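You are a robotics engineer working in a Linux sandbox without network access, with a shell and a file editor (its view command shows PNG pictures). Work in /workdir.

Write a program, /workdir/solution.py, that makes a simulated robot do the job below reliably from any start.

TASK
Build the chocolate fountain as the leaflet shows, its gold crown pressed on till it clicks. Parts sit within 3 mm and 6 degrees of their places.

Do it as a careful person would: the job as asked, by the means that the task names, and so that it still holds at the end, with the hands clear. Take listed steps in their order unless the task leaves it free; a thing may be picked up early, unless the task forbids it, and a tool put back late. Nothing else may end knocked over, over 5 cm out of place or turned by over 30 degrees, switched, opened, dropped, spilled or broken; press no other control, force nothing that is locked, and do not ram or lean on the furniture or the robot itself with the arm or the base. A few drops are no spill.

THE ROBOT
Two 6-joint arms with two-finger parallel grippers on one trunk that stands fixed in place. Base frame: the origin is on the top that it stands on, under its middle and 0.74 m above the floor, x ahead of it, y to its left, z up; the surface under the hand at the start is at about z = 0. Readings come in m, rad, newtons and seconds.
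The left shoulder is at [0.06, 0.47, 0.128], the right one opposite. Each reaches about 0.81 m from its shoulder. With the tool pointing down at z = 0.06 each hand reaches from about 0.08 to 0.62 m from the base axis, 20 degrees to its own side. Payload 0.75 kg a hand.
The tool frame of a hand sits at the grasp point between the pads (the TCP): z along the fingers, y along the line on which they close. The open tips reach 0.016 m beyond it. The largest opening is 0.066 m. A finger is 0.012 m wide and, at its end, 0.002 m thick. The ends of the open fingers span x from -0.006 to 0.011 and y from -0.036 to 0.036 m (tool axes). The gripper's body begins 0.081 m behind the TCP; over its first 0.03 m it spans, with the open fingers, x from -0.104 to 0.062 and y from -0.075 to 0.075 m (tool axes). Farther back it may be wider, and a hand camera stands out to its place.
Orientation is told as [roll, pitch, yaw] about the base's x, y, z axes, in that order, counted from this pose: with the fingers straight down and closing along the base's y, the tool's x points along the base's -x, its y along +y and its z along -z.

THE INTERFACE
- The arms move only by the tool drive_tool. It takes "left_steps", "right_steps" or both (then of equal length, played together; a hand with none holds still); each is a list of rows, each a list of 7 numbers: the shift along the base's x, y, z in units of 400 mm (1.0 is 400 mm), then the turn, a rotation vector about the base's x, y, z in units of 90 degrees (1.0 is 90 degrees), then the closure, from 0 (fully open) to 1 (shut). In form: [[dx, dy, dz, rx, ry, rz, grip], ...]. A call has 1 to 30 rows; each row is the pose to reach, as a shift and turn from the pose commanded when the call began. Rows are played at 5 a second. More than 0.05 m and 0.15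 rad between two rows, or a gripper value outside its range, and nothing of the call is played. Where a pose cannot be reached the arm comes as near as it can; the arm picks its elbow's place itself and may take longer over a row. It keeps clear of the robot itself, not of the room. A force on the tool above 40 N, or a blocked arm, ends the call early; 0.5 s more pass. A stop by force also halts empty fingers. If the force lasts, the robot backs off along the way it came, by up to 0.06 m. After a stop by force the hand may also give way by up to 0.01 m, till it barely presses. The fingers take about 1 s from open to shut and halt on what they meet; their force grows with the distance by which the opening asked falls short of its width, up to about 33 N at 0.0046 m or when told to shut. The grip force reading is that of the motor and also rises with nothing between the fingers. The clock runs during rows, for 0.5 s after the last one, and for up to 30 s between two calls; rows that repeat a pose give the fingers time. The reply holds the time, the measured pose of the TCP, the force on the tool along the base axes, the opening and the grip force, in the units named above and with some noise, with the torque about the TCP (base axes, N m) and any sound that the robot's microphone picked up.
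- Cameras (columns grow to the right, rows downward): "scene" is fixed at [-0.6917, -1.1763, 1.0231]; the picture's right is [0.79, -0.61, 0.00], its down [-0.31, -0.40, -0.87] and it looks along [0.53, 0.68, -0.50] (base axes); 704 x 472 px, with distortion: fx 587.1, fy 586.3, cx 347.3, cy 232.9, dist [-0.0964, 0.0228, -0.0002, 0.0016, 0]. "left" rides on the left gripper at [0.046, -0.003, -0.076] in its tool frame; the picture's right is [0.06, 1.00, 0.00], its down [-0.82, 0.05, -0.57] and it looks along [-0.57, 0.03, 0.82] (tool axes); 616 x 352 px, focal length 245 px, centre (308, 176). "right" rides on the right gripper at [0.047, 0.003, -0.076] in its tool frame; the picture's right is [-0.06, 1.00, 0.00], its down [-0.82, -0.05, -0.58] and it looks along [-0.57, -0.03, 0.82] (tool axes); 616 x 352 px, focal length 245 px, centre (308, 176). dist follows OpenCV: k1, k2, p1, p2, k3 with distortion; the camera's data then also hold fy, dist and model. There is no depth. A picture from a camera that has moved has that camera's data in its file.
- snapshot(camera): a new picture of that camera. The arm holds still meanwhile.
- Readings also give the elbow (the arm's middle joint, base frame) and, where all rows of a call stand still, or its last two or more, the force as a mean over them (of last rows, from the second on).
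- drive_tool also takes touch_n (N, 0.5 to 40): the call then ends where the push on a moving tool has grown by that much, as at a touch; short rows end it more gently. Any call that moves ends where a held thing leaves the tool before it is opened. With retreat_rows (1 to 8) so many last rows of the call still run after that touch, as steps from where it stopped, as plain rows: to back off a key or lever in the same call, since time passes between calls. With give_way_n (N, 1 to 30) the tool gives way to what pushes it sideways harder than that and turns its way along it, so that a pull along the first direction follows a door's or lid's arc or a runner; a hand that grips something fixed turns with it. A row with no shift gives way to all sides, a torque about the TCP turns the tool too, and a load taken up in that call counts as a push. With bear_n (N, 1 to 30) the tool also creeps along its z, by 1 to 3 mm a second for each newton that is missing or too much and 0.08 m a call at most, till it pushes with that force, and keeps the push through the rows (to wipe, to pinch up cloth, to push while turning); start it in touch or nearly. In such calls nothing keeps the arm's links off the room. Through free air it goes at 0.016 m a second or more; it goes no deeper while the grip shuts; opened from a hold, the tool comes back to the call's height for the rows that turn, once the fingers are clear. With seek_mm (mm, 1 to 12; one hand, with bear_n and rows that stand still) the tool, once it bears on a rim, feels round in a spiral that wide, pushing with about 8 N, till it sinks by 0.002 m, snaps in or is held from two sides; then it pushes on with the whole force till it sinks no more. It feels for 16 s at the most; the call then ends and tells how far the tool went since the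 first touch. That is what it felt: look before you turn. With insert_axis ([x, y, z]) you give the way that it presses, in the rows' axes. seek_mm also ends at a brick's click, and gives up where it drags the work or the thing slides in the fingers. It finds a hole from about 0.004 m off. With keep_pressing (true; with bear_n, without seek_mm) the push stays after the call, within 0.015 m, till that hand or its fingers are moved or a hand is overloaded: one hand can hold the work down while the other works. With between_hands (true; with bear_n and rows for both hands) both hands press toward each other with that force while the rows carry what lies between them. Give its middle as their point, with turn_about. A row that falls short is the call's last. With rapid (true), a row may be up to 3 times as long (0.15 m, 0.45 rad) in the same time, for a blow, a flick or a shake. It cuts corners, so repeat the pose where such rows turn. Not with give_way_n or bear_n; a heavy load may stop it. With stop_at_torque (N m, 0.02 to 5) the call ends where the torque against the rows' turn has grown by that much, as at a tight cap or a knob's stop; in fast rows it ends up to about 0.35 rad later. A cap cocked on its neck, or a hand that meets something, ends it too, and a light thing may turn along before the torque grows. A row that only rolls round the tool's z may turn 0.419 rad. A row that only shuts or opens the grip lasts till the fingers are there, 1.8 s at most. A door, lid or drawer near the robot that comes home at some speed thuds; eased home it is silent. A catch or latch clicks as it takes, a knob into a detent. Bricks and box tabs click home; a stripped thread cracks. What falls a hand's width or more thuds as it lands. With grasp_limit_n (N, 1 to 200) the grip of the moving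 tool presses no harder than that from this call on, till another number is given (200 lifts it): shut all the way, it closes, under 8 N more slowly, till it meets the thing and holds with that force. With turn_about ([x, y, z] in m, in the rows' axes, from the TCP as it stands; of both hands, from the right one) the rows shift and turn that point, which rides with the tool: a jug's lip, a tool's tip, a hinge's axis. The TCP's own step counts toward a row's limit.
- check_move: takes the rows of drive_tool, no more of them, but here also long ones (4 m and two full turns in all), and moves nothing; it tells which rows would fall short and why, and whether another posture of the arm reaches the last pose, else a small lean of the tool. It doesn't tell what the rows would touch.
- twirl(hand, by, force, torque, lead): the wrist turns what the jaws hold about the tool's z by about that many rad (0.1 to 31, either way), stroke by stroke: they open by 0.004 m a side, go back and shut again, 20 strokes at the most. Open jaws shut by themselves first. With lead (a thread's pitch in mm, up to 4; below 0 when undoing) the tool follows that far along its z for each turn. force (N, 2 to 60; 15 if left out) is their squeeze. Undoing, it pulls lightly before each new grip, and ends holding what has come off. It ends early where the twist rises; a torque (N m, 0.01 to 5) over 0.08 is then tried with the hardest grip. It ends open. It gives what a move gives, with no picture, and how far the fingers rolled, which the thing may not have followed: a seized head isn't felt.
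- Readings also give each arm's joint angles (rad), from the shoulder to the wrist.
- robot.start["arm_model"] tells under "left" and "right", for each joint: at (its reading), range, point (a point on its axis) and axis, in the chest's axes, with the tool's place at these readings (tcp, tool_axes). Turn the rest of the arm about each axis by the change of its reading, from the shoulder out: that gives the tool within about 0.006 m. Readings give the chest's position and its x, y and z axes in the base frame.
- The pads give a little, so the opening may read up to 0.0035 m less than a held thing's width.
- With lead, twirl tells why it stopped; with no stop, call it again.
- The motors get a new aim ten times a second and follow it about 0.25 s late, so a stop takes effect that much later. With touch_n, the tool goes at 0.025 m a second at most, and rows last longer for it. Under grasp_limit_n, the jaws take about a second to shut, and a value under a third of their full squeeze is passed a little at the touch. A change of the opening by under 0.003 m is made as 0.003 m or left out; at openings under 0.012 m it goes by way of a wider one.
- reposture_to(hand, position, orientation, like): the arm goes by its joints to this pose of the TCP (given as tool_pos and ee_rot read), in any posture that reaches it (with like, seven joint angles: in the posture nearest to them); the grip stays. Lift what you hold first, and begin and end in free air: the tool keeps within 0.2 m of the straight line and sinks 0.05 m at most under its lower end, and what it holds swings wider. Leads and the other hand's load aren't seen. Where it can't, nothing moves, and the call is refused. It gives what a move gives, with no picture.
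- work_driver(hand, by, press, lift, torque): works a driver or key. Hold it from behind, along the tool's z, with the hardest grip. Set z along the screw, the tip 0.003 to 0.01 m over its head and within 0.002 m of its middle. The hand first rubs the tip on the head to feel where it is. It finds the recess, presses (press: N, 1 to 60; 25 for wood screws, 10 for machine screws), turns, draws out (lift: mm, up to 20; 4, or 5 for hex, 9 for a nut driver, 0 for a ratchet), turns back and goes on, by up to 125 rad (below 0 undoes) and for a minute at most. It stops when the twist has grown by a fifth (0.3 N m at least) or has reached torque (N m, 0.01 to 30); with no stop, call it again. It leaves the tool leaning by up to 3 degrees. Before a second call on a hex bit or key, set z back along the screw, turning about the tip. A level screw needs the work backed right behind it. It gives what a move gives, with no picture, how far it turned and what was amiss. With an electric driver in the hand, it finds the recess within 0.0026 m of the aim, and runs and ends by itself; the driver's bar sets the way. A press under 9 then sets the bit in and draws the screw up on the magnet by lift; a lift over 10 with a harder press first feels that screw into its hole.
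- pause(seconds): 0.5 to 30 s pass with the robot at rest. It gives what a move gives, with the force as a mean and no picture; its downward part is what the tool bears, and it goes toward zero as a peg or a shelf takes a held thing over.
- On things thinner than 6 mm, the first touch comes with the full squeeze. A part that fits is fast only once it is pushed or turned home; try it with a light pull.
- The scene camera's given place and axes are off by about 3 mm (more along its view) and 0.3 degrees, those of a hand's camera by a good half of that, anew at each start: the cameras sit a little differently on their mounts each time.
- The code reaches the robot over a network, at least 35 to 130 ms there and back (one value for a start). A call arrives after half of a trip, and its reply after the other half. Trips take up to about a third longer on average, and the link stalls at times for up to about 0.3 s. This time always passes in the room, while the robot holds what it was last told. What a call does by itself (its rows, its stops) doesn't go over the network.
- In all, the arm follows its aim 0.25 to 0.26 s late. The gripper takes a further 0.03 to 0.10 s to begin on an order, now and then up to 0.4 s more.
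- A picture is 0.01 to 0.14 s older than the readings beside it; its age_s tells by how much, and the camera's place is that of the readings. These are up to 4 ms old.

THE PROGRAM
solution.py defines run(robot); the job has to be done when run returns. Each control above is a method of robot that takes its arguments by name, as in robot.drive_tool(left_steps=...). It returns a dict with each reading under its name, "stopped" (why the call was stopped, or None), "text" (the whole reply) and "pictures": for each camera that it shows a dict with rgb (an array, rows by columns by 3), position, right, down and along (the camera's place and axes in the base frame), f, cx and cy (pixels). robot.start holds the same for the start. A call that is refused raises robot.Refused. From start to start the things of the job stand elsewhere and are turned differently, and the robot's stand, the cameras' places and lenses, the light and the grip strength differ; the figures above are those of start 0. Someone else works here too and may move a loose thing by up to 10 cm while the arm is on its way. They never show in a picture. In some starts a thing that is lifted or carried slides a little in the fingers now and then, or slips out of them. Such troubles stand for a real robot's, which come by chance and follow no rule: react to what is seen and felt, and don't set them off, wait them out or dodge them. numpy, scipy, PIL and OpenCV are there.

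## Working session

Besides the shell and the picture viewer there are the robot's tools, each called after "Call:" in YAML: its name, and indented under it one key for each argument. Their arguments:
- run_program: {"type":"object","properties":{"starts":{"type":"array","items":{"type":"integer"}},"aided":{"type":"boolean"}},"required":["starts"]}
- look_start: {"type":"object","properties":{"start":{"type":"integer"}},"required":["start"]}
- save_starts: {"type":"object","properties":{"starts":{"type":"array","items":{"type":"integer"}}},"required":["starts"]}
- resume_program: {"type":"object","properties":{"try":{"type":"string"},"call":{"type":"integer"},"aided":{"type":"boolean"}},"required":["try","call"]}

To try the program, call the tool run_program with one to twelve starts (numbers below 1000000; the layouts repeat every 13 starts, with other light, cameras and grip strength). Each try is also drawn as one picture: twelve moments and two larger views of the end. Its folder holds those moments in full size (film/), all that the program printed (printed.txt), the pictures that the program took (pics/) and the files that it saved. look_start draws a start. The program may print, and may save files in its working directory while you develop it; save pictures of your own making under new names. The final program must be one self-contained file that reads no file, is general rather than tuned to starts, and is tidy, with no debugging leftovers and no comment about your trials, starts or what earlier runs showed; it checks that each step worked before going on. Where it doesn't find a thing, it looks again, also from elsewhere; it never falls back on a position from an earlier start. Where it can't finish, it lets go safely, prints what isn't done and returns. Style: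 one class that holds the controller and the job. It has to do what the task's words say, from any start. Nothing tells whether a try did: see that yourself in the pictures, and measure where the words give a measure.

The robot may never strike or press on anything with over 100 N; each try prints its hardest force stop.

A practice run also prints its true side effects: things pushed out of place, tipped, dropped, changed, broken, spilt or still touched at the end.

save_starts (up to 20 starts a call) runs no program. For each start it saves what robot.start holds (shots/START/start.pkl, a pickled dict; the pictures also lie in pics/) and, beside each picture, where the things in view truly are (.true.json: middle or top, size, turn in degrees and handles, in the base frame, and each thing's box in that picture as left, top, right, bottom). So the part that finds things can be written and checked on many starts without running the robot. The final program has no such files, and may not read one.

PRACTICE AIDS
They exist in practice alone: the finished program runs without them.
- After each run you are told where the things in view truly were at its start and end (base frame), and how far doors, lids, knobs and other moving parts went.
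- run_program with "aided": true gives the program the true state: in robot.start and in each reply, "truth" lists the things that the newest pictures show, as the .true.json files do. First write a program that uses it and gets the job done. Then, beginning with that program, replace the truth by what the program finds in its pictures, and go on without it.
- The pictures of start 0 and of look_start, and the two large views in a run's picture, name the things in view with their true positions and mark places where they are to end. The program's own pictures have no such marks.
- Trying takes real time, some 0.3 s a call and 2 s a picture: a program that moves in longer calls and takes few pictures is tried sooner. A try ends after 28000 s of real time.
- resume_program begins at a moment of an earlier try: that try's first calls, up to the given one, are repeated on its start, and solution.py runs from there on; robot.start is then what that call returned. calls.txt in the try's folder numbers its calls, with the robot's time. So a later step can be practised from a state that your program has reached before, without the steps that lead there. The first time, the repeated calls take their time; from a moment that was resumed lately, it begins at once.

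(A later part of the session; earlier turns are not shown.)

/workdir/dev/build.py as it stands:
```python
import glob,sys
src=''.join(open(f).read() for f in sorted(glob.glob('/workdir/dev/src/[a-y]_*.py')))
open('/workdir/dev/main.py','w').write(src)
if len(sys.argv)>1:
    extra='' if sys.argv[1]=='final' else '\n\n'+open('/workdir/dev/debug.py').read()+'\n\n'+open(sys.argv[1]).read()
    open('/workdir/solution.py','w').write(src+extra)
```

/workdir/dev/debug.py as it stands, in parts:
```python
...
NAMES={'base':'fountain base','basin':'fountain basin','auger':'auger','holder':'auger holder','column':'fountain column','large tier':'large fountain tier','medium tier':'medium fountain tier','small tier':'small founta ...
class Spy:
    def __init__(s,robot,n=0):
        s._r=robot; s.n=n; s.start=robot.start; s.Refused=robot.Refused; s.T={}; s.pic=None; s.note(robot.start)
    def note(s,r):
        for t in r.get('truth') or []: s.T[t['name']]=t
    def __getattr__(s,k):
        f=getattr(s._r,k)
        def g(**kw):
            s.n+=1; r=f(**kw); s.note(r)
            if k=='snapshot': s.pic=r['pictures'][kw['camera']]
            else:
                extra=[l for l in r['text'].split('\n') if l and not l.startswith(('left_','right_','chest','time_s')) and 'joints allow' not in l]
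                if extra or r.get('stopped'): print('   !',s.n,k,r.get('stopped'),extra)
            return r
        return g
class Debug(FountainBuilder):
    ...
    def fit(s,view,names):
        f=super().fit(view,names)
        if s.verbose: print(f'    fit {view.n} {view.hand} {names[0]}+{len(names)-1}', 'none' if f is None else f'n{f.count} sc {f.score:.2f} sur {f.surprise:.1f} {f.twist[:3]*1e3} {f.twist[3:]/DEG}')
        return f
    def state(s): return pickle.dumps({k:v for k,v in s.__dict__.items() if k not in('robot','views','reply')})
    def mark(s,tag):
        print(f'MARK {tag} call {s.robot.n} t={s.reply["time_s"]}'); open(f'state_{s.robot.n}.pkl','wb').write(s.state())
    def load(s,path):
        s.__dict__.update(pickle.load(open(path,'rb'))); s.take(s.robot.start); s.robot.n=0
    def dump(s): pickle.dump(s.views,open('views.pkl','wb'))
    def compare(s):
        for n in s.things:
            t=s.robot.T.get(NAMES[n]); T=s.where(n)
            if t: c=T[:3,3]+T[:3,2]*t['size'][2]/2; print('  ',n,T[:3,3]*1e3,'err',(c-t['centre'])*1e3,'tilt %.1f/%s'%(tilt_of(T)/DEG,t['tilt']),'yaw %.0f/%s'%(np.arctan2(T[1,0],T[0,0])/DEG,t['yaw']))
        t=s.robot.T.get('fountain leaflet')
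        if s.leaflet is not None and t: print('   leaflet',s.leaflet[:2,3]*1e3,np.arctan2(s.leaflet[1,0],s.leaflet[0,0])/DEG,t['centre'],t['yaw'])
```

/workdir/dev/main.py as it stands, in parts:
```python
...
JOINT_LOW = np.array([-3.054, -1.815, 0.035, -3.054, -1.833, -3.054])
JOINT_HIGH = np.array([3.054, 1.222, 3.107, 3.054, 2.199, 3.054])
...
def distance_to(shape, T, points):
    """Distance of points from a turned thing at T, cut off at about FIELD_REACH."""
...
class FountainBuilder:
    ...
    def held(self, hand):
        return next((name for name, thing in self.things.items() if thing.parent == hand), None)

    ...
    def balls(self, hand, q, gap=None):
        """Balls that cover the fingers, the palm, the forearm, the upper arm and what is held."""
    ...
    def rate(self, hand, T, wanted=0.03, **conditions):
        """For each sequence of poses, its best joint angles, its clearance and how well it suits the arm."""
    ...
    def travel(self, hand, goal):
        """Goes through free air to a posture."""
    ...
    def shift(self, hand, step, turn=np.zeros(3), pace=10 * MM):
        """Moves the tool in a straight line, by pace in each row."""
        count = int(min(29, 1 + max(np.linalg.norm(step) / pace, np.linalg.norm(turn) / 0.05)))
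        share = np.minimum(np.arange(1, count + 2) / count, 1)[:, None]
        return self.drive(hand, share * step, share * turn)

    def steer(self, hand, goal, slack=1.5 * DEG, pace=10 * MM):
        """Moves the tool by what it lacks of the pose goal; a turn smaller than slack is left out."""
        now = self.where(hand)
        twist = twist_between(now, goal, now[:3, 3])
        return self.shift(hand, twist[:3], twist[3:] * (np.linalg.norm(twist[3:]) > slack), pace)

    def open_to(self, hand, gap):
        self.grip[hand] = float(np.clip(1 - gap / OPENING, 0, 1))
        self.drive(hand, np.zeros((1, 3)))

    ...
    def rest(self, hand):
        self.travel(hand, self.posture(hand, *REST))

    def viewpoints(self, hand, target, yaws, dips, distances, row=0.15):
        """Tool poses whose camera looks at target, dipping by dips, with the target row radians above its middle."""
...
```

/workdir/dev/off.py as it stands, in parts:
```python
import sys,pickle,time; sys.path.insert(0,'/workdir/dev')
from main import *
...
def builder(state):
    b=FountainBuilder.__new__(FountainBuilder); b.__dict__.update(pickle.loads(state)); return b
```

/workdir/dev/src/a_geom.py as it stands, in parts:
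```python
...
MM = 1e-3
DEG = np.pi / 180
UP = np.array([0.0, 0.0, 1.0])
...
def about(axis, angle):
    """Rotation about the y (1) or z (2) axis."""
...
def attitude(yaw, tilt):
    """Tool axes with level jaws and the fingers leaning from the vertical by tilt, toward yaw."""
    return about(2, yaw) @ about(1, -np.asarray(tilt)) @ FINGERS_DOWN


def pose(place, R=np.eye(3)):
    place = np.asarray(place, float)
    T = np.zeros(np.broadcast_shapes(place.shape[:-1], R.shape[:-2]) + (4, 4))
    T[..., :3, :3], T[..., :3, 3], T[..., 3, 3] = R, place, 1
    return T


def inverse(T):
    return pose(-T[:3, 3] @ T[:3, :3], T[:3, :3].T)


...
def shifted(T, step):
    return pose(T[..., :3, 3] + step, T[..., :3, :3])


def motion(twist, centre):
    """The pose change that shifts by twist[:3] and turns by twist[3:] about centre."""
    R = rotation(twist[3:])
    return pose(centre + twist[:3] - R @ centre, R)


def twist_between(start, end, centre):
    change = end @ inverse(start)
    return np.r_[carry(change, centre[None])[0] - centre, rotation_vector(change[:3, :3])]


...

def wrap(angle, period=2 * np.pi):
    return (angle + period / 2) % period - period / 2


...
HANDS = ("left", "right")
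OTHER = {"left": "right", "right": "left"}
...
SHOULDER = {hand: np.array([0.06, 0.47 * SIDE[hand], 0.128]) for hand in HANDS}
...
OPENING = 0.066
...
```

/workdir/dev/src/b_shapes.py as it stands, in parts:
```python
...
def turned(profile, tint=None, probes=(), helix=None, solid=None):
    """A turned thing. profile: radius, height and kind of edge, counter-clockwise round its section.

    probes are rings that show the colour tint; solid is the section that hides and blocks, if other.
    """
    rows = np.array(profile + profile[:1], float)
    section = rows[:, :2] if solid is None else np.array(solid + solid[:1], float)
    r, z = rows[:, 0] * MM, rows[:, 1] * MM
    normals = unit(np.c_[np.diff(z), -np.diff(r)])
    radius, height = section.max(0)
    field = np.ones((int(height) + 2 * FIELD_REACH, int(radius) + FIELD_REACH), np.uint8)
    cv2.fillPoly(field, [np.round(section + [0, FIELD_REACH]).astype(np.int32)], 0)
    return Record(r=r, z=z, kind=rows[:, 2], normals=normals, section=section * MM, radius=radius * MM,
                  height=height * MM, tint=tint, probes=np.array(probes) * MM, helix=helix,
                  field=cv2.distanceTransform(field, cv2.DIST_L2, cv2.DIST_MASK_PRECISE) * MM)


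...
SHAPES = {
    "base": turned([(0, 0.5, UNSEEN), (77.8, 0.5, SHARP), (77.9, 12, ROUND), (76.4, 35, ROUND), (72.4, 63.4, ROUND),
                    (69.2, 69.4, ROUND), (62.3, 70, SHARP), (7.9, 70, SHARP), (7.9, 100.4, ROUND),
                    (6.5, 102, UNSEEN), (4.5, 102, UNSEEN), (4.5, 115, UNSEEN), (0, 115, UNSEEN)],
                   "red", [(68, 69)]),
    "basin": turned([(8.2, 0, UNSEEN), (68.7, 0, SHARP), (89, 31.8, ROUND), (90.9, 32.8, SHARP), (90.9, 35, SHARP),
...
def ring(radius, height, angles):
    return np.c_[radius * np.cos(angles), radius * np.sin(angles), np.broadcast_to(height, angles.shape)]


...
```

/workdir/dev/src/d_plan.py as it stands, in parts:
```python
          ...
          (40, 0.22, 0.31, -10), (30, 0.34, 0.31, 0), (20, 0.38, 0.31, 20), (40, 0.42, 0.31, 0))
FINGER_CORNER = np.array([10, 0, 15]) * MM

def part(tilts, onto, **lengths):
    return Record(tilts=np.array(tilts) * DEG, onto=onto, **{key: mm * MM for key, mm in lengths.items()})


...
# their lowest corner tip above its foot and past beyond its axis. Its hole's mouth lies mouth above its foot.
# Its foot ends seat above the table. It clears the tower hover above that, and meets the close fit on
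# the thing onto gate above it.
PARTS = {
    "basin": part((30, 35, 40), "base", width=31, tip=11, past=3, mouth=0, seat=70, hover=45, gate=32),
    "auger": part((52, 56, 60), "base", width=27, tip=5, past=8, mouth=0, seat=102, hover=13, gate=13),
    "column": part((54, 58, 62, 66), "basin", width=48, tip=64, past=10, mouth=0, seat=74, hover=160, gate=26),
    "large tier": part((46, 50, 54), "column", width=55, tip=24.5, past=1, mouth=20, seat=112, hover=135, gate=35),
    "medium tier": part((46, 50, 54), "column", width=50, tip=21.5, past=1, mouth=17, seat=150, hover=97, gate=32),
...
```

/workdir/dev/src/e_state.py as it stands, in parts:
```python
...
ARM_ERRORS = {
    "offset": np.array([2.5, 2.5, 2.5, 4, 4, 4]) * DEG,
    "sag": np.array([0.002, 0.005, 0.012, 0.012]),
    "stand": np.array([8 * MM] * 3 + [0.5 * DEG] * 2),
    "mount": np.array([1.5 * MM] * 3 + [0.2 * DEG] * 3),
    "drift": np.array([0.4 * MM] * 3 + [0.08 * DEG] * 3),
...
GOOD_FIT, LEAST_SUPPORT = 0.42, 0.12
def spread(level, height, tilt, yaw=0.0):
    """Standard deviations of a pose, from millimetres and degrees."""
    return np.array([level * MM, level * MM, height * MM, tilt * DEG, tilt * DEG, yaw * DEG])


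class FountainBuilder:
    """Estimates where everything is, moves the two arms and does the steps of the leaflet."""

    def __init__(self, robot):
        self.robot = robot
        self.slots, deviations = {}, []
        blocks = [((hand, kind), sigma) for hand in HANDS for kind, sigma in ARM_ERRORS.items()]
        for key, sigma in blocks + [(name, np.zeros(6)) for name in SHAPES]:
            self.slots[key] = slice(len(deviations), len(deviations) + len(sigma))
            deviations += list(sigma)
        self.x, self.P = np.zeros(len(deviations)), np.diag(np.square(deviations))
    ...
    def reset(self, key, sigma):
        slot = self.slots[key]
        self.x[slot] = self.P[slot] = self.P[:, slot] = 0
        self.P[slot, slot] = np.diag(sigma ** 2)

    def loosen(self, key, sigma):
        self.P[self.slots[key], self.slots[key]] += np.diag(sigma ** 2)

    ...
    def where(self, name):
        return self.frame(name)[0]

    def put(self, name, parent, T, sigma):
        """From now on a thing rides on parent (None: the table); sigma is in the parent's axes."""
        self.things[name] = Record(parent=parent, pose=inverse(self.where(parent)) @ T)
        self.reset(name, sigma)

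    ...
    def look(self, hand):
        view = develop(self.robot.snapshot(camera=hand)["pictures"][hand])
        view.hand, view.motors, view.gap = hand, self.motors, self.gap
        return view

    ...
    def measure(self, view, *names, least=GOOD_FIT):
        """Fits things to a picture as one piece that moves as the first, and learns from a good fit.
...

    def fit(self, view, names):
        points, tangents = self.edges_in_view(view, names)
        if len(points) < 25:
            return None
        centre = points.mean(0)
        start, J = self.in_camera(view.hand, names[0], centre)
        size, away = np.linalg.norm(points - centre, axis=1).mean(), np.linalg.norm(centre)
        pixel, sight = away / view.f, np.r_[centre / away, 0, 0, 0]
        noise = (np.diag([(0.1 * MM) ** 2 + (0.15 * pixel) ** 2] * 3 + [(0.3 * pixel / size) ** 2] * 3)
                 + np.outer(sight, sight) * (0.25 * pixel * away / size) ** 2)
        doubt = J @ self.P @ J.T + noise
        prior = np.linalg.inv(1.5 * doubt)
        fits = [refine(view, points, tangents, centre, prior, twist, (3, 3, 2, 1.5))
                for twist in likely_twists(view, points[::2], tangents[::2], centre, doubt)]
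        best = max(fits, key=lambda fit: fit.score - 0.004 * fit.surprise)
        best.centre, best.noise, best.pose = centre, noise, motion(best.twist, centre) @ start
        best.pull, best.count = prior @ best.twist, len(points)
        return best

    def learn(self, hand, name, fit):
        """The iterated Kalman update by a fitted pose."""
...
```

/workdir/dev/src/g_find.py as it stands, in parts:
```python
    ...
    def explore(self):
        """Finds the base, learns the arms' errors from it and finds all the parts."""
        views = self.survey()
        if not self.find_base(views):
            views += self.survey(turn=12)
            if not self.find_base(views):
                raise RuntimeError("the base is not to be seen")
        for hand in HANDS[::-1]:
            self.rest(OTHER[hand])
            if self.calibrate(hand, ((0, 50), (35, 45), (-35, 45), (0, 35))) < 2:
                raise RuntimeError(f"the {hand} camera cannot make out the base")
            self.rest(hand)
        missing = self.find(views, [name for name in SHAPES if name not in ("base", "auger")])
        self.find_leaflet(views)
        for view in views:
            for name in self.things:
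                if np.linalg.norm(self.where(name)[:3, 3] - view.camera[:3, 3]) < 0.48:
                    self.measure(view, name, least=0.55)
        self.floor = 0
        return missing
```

```bash
cd /workdir; python3 - <<'E'
import re
def sub(f,a,b):
    s=open(f).read(); assert s.count(a)==1,(f,a,s.count(a)); open(f,'w').write(s.replace(a,b))
sub('dev/src/e_state.py','''    "offset": np.array([2.5, 2.5, 2.5, 4, 4, 4]) * DEG,
    "sag": np.array([0.002, 0.005, 0.012, 0.012]),
    "stand": np.array([8 * MM] * 3 + [0.5 * DEG] * 2),''','''    "offset": np.array([0.9, 0.9, 0.9, 3.5, 3.5, 3.5]) * DEG,
    "sag": np.array([0.001, 0.003, 0.008, 0.008]),
    "stand": np.array([5 * MM] * 3 + [0.3 * DEG] * 2),''')
sub('dev/src/a_geom.py','''def motion(twist, centre):''','''def backed(T, distance):
    """Tool poses drawn back along the fingers."""
    return shifted(T, -distance * T[..., :3, 2])


def motion(twist, centre):''')
sub('dev/src/a_geom.py','''def wrap(angle''','''def yaw_of(vector):
    return np.arctan2(vector[..., 1], vector[..., 0])


def wrap(angle''')
sub('dev/src/e_state.py','''    def fit(self, view, names):''','''    def follow(self, view, name, sigma):
        """Like measure, for a thing that may have been moved by about sigma; tells whether it was seen."""
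        steady, before = self.fit(view, [name]), self.P.copy()
        self.loosen(name, sigma)
        fit = self.fit(view, [name])
        if not fit or fit.score < steady.score + 0.06:
            fit, self.P = steady, before
        if fit and fit.score >= GOOD_FIT * SHAPES[name].clarity:
            self.learn(view.hand, name, fit)
            return True
        self.P = before
        return False

    def fit(self, view, names):''')
sub('dev/src/b_shapes.py','''height=height * MM, tint=tint, probes=np.array(probes) * MM, helix=helix,
''','''height=height * MM, tint=tint, probes=np.array(probes) * MM, helix=helix, clarity=0.7 if helix else 1,
''')
s=open('dev/src/d_plan.py').read()
s=re.sub(r'hover=\d+, ','',s)
s=s.replace('''# Its foot ends seat above the table. It clears the tower hover above that, and meets the close fit on
# the thing onto gate above it.''','''# Its foot ends seat above the table; gate above that, the mouth meets the close fit on the thing onto.''')
open('dev/src/d_plan.py','w').write(s)
sub('dev/src/g_find.py','''        self.floor = 0
''','''        if "holder" in self.things:
            self.put("auger", "holder", shifted(self.where("holder"), SHAPES["holder"].height * UP), spread(0.5, 0.5, 1))
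        self.floor = 0
''')
E
cat > dev/src/h_pick.py <<'E'

    # ------------------------------------------------------------ picking up

    def grasps(self, name, foot, yaws, tilt):
        """Tool poses that grip an upright part from the directions yaws."""
        R = attitude(yaws, tilt)
        return pose(foot + ring(PARTS[name].past, PARTS[name].tip, yaws) - R @ FINGER_CORNER, R)

    def seat(self, name):
        return self.where("base")[:3, 3] + PARTS[name].seat * UP

    def hover(self, name):
        """The height over its seat at which a part is well clear of the tower."""
        top = max(self.where(below)[2, 3] + SHAPES[below].height for below in self.tower)
        return top + 0.035 - PARTS[name].seat

    def way_down(self, name, seated):
        """For tool poses with the part on its seat: the ways from above the tower to there and away."""
        high = self.hover(name) * UP
        return np.stack([shifted(seated, high), shifted(seated, high / 2), seated, backed(seated, 0.07)], 1)

    def plan(self, name):
        """Chooses the hand, the lean of its fingers and the side from which it takes a part."""
        yaws, options = np.arange(0, 360, 7.5) * DEG, []
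        for hand, tilt in itertools.product(HANDS, PARTS[name].tilts):
            grasp = self.grasps(name, self.where(name)[:3, 3], yaws, tilt)
            way = np.stack([backed(grasp, APPROACH[0]), backed(grasp, APPROACH[1]), grasp, shifted(grasp, LIFT * UP)], 1)
            q, space, merit = self.rate(hand, way, near=(name, "holder")[:1 + (name == "auger")], gap=OPENING, avoid=())
            way = self.way_down(name, self.grasps(name, self.seat(name), yaws, tilt))
            _, room, ease = self.rate(hand, way, near=self.tower, gap=PARTS[name].width, avoid=())
            best = merit.argmax()
            options.append(Record(hand=hand, tilt=tilt, yaw=yaws[best], start=q[best, 0],
                                  space=min(space[best], room[ease.argmax()]), merit=merit[best] + ease.max()))
        plan = max(options, key=lambda option: option.merit + 3 * min(option.space, 8 * MM))
        if plan.space < 1 * MM:
            raise RuntimeError(f"no hand can get at the {name}")
        return plan

    def read_thread(self, view):
        """Finds how the auger is turned, from the height of its thread."""
        parent, T, scores = self.things["auger"].parent, self.where("auger"), {}
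        for yaw in np.arange(0, 360, 30) * DEG:
            self.put("auger", parent, T @ pose(np.zeros(3), about(2, yaw)), spread(0.5, 0.5, 1, 12))
            fit = self.fit(view, ["auger"])
            scores[yaw] = fit.score - 0.004 * fit.surprise if fit else 0
        self.put("auger", parent, T @ pose(np.zeros(3), about(2, max(scores, key=scores.get))), spread(0.5, 0.5, 1, 15))

    def pick(self, name):
        """Takes a part from the table and lifts it; returns the hand."""
        plan, spec = self.plan(name), PARTS[name]
        hand, standing = plan.hand, "holder" if self.things[name].parent == "holder" else name
        self.rest(OTHER[hand])
        self.open_to(hand, OPENING)
        self.travel(hand, plan.start)
        for back in APPROACH:
            view = self.look(hand)
            seen = self.follow(view, standing, spread(6, 0, 0))
            if standing != name:
                if back == APPROACH[1]:
                    self.read_thread(view)
                seen |= back != APPROACH[0] and self.follow(view, name, spread(1, 0.5, 1, 5))
            if not seen:
                raise RuntimeError(f"the {name} is not where it was")
            goal = self.grasps(name, self.where(name)[:3, 3], np.array([plan.yaw]), plan.tilt)[0]
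            self.steer(hand, backed(goal, back))
        for _ in range(4):
            if np.linalg.norm(self.where(hand)[:3, 3] - goal[:3, 3]) > 1.2 * MM:
                self.steer(hand, goal)
        self.open_to(hand, 0)
        if not spec.width - 6 * MM < self.gap[hand] < spec.width + 3 * MM:
            raise RuntimeError(f"the fingers have no proper hold of the {name}")
        self.put(name, hand, self.where(name), IN_HAND)
        self.follow(self.look(hand), name, SLIP)
        self.reset((hand, "load"), 1.5 * ARM_ERRORS["sag"])
        self.shift(hand, LIFT * UP, pace=5 * MM)
        self.check_hold(hand, name)
        return hand

    def check_hold(self, hand, name):
        if not self.follow(self.look(hand), name, SLIP):
            raise RuntimeError(f"the {name} is not to be seen in the fingers")
E
cat > dev/src/i_place.py <<'E'

    # ------------------------------------------------------------ putting on

    def bring(self, hand, name):
        """Carries the held part over the tower, and sets the other hand to watch it go down."""
        turns = np.arange(0, 360, 60 if name == "auger" else 7.5) * DEG
        hold = inverse(self.where(name)) @ self.where(hand)
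        way = self.way_down(name, pose(self.seat(name), about(2, turns)) @ hold)
        q, space, merit = self.rate(hand, way, near=self.tower, avoid=())
        best = merit.argmax()
        if space[best] < 0:
            raise RuntimeError(f"the {name} cannot be put on as it is held")
        self.travel(hand, q[best, 0])
        self.check_hold(hand, name)
        swept = np.concatenate(self.balls(hand, q[best]), 1).reshape(-1, 4)
        self.watch(OTHER[hand], name, swept, yaw_of(way[best, 2, :3, 2]))

    def watch(self, eye, name, swept, facing):
        """Puts a camera where it sees a part's close fit, crosswise to the hand that faces that way."""
        spec = PARTS[name]
        target = self.seat(name) + (spec.gate + spec.mouth) * UP
        yaws = yaw_of(target - SHOULDER[eye]) + np.arange(-60, 61, 15) * DEG
        options = self.viewpoints(eye, target, yaws, np.arange(15, 46, 7.5) * DEG, np.arange(0.16, 0.33, 0.02))
        q, space, merit = self.rate(eye, options.poses, 0.03, avoid=swept)
        merit += (0.02 * np.abs(np.sin(options.yaw - facing)) - 0.12 * options.distance
                  - 0.02 * np.abs(options.dip - 22 * DEG))
        best = np.where(space > 0.025, merit, -np.inf).argmax()
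        if space[best] <= 0.025:
            raise RuntimeError(f"the {eye} hand finds no place to watch from")
        self.travel(eye, q[best, 0])

    def observe(self, hand, name):
        """Looks with both cameras at the tower and the part that is being put on."""
        self.check_hold(hand, name)
        view = self.look(OTHER[hand])
        self.measure(view, *self.tower)
        self.measure(view, PARTS[name].onto)
        self.measure(view, name, least=GOOD_FIT * SHAPES[name].clarity)

    def misfit(self, name):
        """A part's height over its seat, the level way from its mouth to the axis, and the turn that rights it."""
        spec, T = PARTS[name], self.where(name)
        onto, mouth = self.where(spec.onto), T[:3, 3] + spec.mouth * T[:3, 2]
        gate = onto[:3, 3] + onto[:3, 2] * (spec.seat + spec.gate + spec.mouth - onto[2, 3])
        return Record(height=mouth[2] - spec.mouth - spec.seat, mouth=mouth, aside=(gate - mouth) * [1, 1, 0],
                      turn=np.cross(T[:3, 2], UP))

    def lower(self, hand, name, drop, level=False):
        """Lowers the held part by drop while bringing it onto the axis and, if asked, upright."""
        misfit = self.misfit(name)
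        turn = misfit.turn * (level and np.linalg.norm(misfit.turn) > 0.7 * DEG)
        step = misfit.aside - drop * UP + np.cross(turn, self.where(hand)[:3, 3] - misfit.mouth)
        self.shift(hand, step, turn, pace=5 * MM)

    def put_on(self, hand, name):
        spec = PARTS[name]
        self.bring(hand, name)
        self.observe(hand, name)
        self.lower(hand, name, 15 * MM, level=True)
        for _ in range(20):
            self.observe(hand, name)
            left = self.misfit(name).height - spec.gate
            if left < 2.5 * MM:
                break
            self.lower(hand, name, min(30 * MM, max(2 * MM, 0.45 * left)), level=left > 12 * MM)
        self.lower(hand, name, 8 * MM)
        self.observe(hand, name)
        for _ in range(6):
            height = self.misfit(name).height
            if height < 0.5 * MM:
                break
            self.shift(hand, -min(height + 1 * MM, 10 * MM) * UP, pace=4 * MM)
            self.observe(hand, name)
            if self.misfit(name).height > height - 0.2 * min(height, 10 * MM):
                break
        self.release(hand, name)

    def release(self, hand, name):
        T = self.where(name)
        self.put(name, "base", T, spread(0.6, 1, 0.8, 5 * (name == "auger")))
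        self.reset((hand, "load"), ARM_ERRORS["load"])
        self.open_to(hand, PARTS[name].width + 14 * MM)
        self.shift(hand, -0.07 * self.where(hand)[:3, 2], pace=6 * MM)
        self.tower.append(name)
        for eye in HANDS:
            view = self.look(eye)
            self.measure(view, *self.tower[:-1])
            self.follow(view, name, spread(1, 6, 2))
E
python3 - <<'E'
s=open('/workdir/dev/src/d_plan.py').read()
s=s.replace('''FINGER_CORNER =''','''APPROACH, LIFT = (0.09, 0.045, 0.018, 0.0), 0.06
FINGER_CORNER =''')
open('/workdir/dev/src/d_plan.py','w').write(s)
s=open('/workdir/dev/src/e_state.py').read()
s=s.replace('''

class FountainBuilder''','''

IN_HAND = np.array([1 * MM] * 3 + [1 * DEG] * 3)
SLIP = np.array([4 * MM, 0.5 * MM, 4 * MM, 2 * DEG, 5 * DEG, 2 * DEG])


class FountainBuilder''')
open('/workdir/dev/src/e_state.py','w').write(s)
s=open('/workdir/dev/debug.py').read()
s=s.replace("class Spy:","""LOG=open('log.txt','w')
def log(*a): print(*a,file=LOG,flush=True)
class Spy:""")
s=s.replace("if s.verbose: print(f'    fit","if s.verbose: log(f'    fit")
s=s.replace("print('   !',s.n,k,r.get('stopped'),extra)","log('   !',s.n,k,r.get('stopped'),extra)")
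s=s.replace("    def state(s)","""    def plan(s,name):
        p=super().plan(name); log(f'PLAN {name} {p.hand} tilt {p.tilt/DEG:.0f} yaw {p.yaw/DEG:.0f} space {p.space*1e3:.0f} q {p.start/DEG}'); return p
    def drive(s,hand,shifts,turns=None,**o):
        a=s.where(hand)
        try: return super().drive(hand,shifts,turns,**o)
        finally:
            b=s.where(hand); tw=twist_between(a,b,a[:3,3]); name=s.held(hand)
            log(f'  drive {s.robot.n} {hand} cmd {shifts[-1]*1e3} {"" if turns is None else turns[-1]/DEG} got {tw[:3]*1e3} {tw[3:]/DEG} gap {s.gap[hand]*1e3:.1f} F {np.array(s.reply[hand+"_ft_force"])} {o or ""}',s.mis(name) if name else '')
    def mis(s,name):
        m=s.misfit(name)
        return '' if np.linalg.norm(m.aside)>0.03 else f'| h {m.height*1e3:.1f} aside {m.aside[0]*1e3:.2f} {m.aside[1]*1e3:.2f} turn {m.turn[:2]/DEG}'
    def observe(s,hand,name,*a,**k):
        r=super().observe(hand,name,*a,**k); log('  OBS',s.robot.n,s.mis(name)); return r
    def state(s)""")
s=s.replace("""        print(f'MARK {tag} call {s.robot.n} t={s.reply["time_s"]}');""","""        log(f'MARK {tag} call {s.robot.n}'); print(f'MARK {tag} call {s.robot.n} t={s.reply["time_s"]}');""")
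s=s.replace("s.robot.n=0","s.robot.n=int(path.split('_')[-1][:-4])")
open('/workdir/dev/debug.py','w').write(s)
E
cat > tmp/r2.py <<'E'
def run(robot):
    b=Debug(Spy(robot)); t=time.process_time()
    try:
        print('missing',b.explore()); b.compare(); b.mark('explored')
        for name in ['basin']:
            h=b.pick(name); b.mark('picked '+name); b.put_on(h,name); b.mark('placed '+name)
        h=b.pick('auger'); b.mark('picked auger'); b.compare()
    except Exception: traceback.print_exc()
    print('cpu',time.process_time()-t); b.dump()
E
python3 dev/build.py tmp/r2.py
cat > tmp/t5.py <<'E'
import sys; sys.path.insert(0,'/workdir/dev')
from off import *
for f in sorted(glob.glob('/workdir/runs/012*/state_*.pkl')):
    b=builder(open(f,'rb').read())
    b.put("auger", "holder", shifted(b.where("holder"), 0.02 * UP), spread(0.5, 0.5, 1))
    for name in PARTS:
        t=time.time()
        try: p=b.plan(name)
        except RuntimeError as e: print(e); p=None
        if p: print(f'PLAN {name} {p.hand} tilt {p.tilt/DEG:.0f} yaw {p.yaw/DEG:.0f} space {p.space*1e3:.0f} q {p.start/DEG} {time.time()-t:.1f}s')
        b.put(name,'base',pose(b.seat(name)),spread(0,0,0)); b.tower.append(name)
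E
python3 tmp/t5.py
```

```text
PLAN basin left tilt 30 yaw 0 space 24 q [ 57.78 -10.25 131.15 -34.68  47.67  78.99] 0.1s
PLAN auger left tilt 56 yaw 112 space 8 q [ 53.3   15.31 116.07 -11.98 103.55 168.97] 0.1s
PLAN column left tilt 62 yaw 322 space 29 q [141.01 -18.03 153.87 118.99 -78.74 -43.55] 0.1s
PLAN large tier right tilt 54 yaw 30 space 27 q [ 87.49 -15.72 153.6   95.89 -43.19 -55.26] 0.1s
PLAN medium tier right tilt 46 yaw 262 space 42 q [ 55.73  20.26  99.68 -19.17 101.99 156.4 ] 0.1s
PLAN small tier right tilt 42 yaw 68 space 32 q [ 19.26  10.95 111.7   52.59  39.22 -84.99] 0.1s
PLAN crown left tilt 50 yaw 308 space 30 q [ 89.96   1.07 133.1   94.66 -27.75 -68.92] 0.2s
PLAN guide right tilt 42 yaw 60 space 49 q [  3.81   4.07 121.02  54.83  43.12 -93.87] 0.1s
PLAN basin right tilt 30 yaw 75 space 24 q [ 77.66  14.13 100.7   -2.12  34.97   4.11] 0.1s
PLAN auger left tilt 56 yaw 345 space 8 q [132.71 -15.16 156.01 131.59 -79.   -34.65] 0.1s
PLAN column left tilt 62 yaw 315 space 29 q [ -31.47  -25.6   160.53 -102.26  -61.49   51.63] 0.1s
PLAN large tier right tilt 54 yaw 165 space 27 q [   2.73   24.61   99.45   15.2   108.12 -164.75] 0.1s
PLAN medium tier right tilt 46 yaw 248 space 42 q [ 10.78  39.16  67.53 -37.42 100.26 125.44] 0.1s
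PLAN small tier right tilt 42 yaw 338 space 38 q [ 42.17  -0.6  127.36 -54.78  47.42 101.41] 0.1s
PLAN crown right tilt 50 yaw 45 space 30 q [104.   -17.39 153.7  103.29 -42.43 -60.81] 0.2s
PLAN guide right tilt 42 yaw 45 space 49 q [ 19.49  28.05  84.43  32.72  32.67 -47.75] 0.1s
PLAN basin left tilt 30 yaw 270 space 24 q [ 29.4  -12.91 133.9   35.37  48.81 -82.01] 0.1s
PLAN auger left tilt 56 yaw 150 space 8 q [  52.08   23.81  101.87   18.98  107.14 -161.36] 0.1s
PLAN column left tilt 62 yaw 60 space 29 q [ 47.07   1.36 133.39 121.36 -81.51 -43.14] 0.1s
PLAN large tier right tilt 54 yaw 82 space 27 q [  22.64  -26.52  161.21 -100.06  -45.52   59.09] 0.1s
PLAN medium tier right tilt 46 yaw 248 space 42 q [ 51.14  13.35 109.59 -11.88 101.13 166.1 ] 0.1s
PLAN small tier right tilt 42 yaw 82 space 48 q [ 22.44   0.91 124.49  55.25  45.26 -97.49] 0.1s
PLAN crown right tilt 42 yaw 330 space 43 q [ 36.17   2.47 123.47 -54.23  48.72 101.84] 0.1s
PLAN guide right tilt 42 yaw 352 space 49 q [ 43.13   7.96 114.58 -52.7   40.4   87.23] 0.1s
```

```bash
cd /workdir; cat > dev/ed.py <<'E'
def sub(f,a,b):
    f='/workdir/dev/src/'+f if not f.startswith('/') else f
    import glob
    f=glob.glob(f+'*')[0]
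    s=open(f).read(); assert s.count(a)==1,(f,a,s.count(a)); open(f,'w').write(s.replace(a,b))
E
python3 - <<'E'
import sys; sys.path.insert(0,'/workdir/dev')
from ed import sub
sub('f_','''                part = back if name in near else whole
                spaces.append(distance_to(SHAPES[name], self.where(name), part[..., :3]) - part[..., 3])''','''                balls, worth = (back, 3) if name in near else (whole, 1)
                spaces.append(worth * (distance_to(SHAPES[name], self.where(name), balls[..., :3]) - balls[..., 3]))''')
sub('f_','''        The fingers and their load may come close to the things named in near, and then to the table.
''','''        The fingers and their load may come close to the things named in near, and then to the table;
        the hand is steered by sight of these things, so the space to them counts threefold.
''')
sub('f_','''- 0.002 * np.abs(good[..., [3, 5]]).mean(-2).sum(-1))''','''- 0.002 * np.abs(good[..., [3, 5]]).mean(-2).sum(-1)
                           + 0.02 * np.minimum(np.minimum(good - JOINT_LOW, JOINT_HIGH - good).min((-1, -2)), 0.5))''')
E
python3 dev/build.py tmp/r2.py; python3 tmp/t5.py
```

```text
PLAN basin left tilt 30 yaw 0 space 53 q [ 57.78 -10.25 131.15 -34.68  47.67  78.99] 0.1s
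PLAN auger left tilt 52 yaw 120 space 12 q [ 48.09  12.35 116.52  -9.49 102.43 170.43] 0.1s
PLAN column right tilt 54 yaw 105 space 47 q [ 74.38  28.91  82.85  55.54  30.13 -70.59] 0.1s
PLAN large tier right tilt 46 yaw 150 space 47 q [  25.63   23.74   93.53   36.67   92.54 -132.82] 0.1s
PLAN medium tier right tilt 46 yaw 308 space 44 q [ 75.28   3.66 124.23 -34.63  85.28 141.27] 0.1s
PLAN small tier right tilt 42 yaw 68 space 32 q [ 19.26  10.95 111.7   52.59  39.22 -84.99] 0.1s
PLAN crown left tilt 50 yaw 308 space 30 q [ 89.96   1.07 133.1   94.66 -27.75 -68.92] 0.2s
PLAN guide right tilt 42 yaw 60 space 49 q [  3.81   4.07 121.02  54.83  43.12 -93.87] 0.1s
PLAN basin right tilt 30 yaw 82 space 42 q [ 75.05  14.27 100.51   6.65  35.37 -11.82] 0.1s
PLAN auger left tilt 56 yaw 22 space 24 q [110.6    6.15 130.81 -37.26  88.68 150.14] 0.1s
PLAN column left tilt 66 yaw 22 space 53 q [ 76.09  -4.88 147.42 111.51 -76.07 -38.25] 0.1s
PLAN large tier right tilt 46 yaw 308 space 47 q [ 75.    -6.03 135.66 -34.92  83.67 142.16] 0.1s
PLAN medium tier right tilt 46 yaw 255 space 44 q [ 12.35  34.29  76.26 -39.56  93.71 123.46] 0.1s
PLAN small tier right tilt 42 yaw 338 space 38 q [ 42.17  -0.6  127.36 -54.78  47.42 101.41] 0.1s
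PLAN crown right tilt 46 yaw 38 space 37 q [103.92 -14.06 146.6  115.47 -46.9  -67.02] 0.2s
PLAN guide right tilt 42 yaw 30 space 41 q [ 25.45  25.72  88.31   7.94  24.21 -10.46] 0.1s
PLAN basin left tilt 30 yaw 270 space 58 q [ 29.4  -12.91 133.9   35.37  48.81 -82.01] 0.1s
PLAN auger left tilt 56 yaw 210 space 24 q [  19.58    2.38  135.41   39.23   86.82 -149.34] 0.1s
PLAN column left tilt 54 yaw 82 space 35 q [ 36.55   9.16 113.93 -45.04  90.33 133.06] 0.1s
PLAN large tier right tilt 46 yaw 30 space 47 q [ 99.17 -20.71 148.95 119.33 -50.88 -70.56] 0.1s
PLAN medium tier right tilt 46 yaw 120 space 32 q [ -17.58   -3.03  132.42   29.43   88.3  -148.89] 0.1s
PLAN small tier right tilt 42 yaw 82 space 48 q [ 22.44   0.91 124.49  55.25  45.26 -97.49] 0.1s
PLAN crown right tilt 42 yaw 330 space 43 q [ 36.17   2.47 123.47 -54.23  48.72 101.84] 0.1s
PLAN guide right tilt 42 yaw 352 space 49 q [ 43.13   7.96 114.58 -52.7   40.4   87.23] 0.1s
```

Call:
run_program:
  starts: [0]
  aided: true

```text
start 0: the program ran to its end; ended at 166 s after 146 calls; force stops 0; side effects: cf auger is still touched; picture: runs/013_start0/film.png
truly, at the start (base frame, m): fountain basin middle [0.345, 0.249, 0.018], turned -85.0 degrees; auger middle [0.189, 0.402, 0.093], turned -88.0 degrees; fountain column middle [0.132, 0.208, 0.078], turned 180.0 degrees; large fountain tier middle [0.279, -0.175, 0.017], turned -81.0 degrees; medium fountain tier middle [0.271, -0.334, 0.016], turned 89.0 degrees; small fountain tier middle [0.485, -0.17, 0.014], turned -71.0 degrees; auger guide middle [0.483, -0.284, 0.017], turned -136.0 degrees; fountain crown middle [0.2, 0.016, 0.013], turned 160.0 degrees; fountain base middle [0.375, 0.0, 0.058], turned -90.0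 degrees; fountain leaflet middle [0.56, 0.327, 0.133], turned -91.0 degrees; auger holder middle [0.189, 0.402, 0.017], turned -88.0 degrees
truly, at the end (base frame, m): fountain basin middle [0.375, 0.0, 0.088], turned -143.0 degrees; auger middle [0.187, 0.404, 0.151], turned -88.0 degrees; fountain column middle [0.132, 0.208, 0.078], turned 180.0 degrees; large fountain tier middle [0.279, -0.175, 0.017], turned -81.0 degrees; medium fountain tier middle [0.271, -0.334, 0.016], turned 89.0 degrees; small fountain tier middle [0.485, -0.17, 0.014], turned -71.0 degrees; auger guide middle [0.483, -0.284, 0.017], turned -136.0 degrees; fountain crown middle [0.2, 0.016, 0.013], turned 160.0 degrees; auger holder middle [0.188, 0.403, 0.017], turned -88.0 degrees; rose bush middle [0.265, 0.61, 0.033], turned -90.0 degrees; rose bush middle [0.33, 0.61, 0.033], turned -90.0 degrees; parts holder middle [0.338, 0.67, 0.009], turned -90.0 degrees; blue racehorse middle [0.26, 0.715, 0.038], turned -90.0 degrees; purple racehorse middle [0.31, 0.715, 0.038], turned -90.0 degrees; red racehorse middle [0.36, 0.715, 0.038], turned -90.0 degrees; fountain leaflet middle [0.56, 0.327, 0.133], turned -91.0 degrees
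missing []
   base [372.9   0.1   0. ] err [-2.1  0.1 -0.5] tilt 0.0/0 yaw 0/-90.0
   large tier [ 276.4 -175.8    0. ] err [-2.6 -0.8  0. ] tilt 0.0/0 yaw 0/-81.0
   crown [196.6  15.2   0. ] err [-3.4 -0.8  0. ] tilt 0.0/0 yaw 0/160.0
   medium tier [ 269.  -335.3    0. ] err [-2.  -1.3 -0.5] tilt 0.0/0 yaw -0/89.0
   basin [341.6 249.4  -0. ] err [-3.4  0.4 -0.5] tilt 0.0/0 yaw -0/-85.0
   holder [184.9 401.7   0. ] err [-4.1 -0.3 -0.5] tilt 0.0/0 yaw -0/-88.0
   guide [ 481.5 -285.8   -0. ] err [-1.5 -1.8 -0. ] tilt 0.0/0 yaw -0/-136.0
   small tier [ 483.1 -171.4   -0. ] err [-1.9 -1.4 -0. ] tilt 0.0/0 yaw 0/-71.0
   column [129.1 206.9   0. ] err [-2.9 -1.1 -0.5] tilt 0.0/0 yaw 0/180.0
   auger [184.9 401.7  20. ] err [-4.1 -0.3 -0.5] tilt 0.0/0 yaw -0/-88.0
   leaflet [560. 325.] 0.0 [0.56, 0.327, 0.133] -91.0
MARK explored call 63 t=55.6
MARK picked basin call 80 t=102.6
MARK placed basin call 123 t=140.7
MARK picked auger call 146 t=165.8
   base [372.3  -0.1   0. ] err [-2.7 -0.1 -0.5] tilt 0.0/0 yaw 0/-90.0
   large tier [ 276.3 -175.9    0. ] err [-2.7 -0.9  0. ] tilt 0.0/0 yaw 0/-81.0
   crown [196.3  15.2   0. ] err [-3.7 -0.8  0. ] tilt 0.0/0 yaw 0/160.0
   medium tier [ 269.1 -335.3    0. ] err [-1.9 -1.3 -0.5] tilt 0.0/0 yaw -0/89.0
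   basin [372.4  -0.2  69.9] err [-2.6 -0.2 -0.6] tilt 0.1/0 yaw -60/-143.0
   holder [185.4 401.1  -0. ] err [-2.6 -2.  -0.5] tilt 0.1/0 yaw 0/-88.0
   guide [ 481.4 -285.3   -0. ] err [-1.6 -1.3 -0. ] tilt 0.0/0 yaw -0/-136.0
   small tier [ 482.9 -171.    -0. ] err [-2.2 -1.  -0. ] tilt 0.0/0 yaw 0/-71.0
   column [129.2 207.1  -0. ] err [-2.8 -0.8 -0.5] tilt 0.0/0 yaw -0/180.0
   auger [183.3 403.6  77.8] err [-3.6 -0.2 -0.7] tilt 0.2/0 yaw -91/-88.0
   leaflet [560. 325.] 0.0 [0.56, 0.327, 0.133] -91.0
cpu 74.188191247
```

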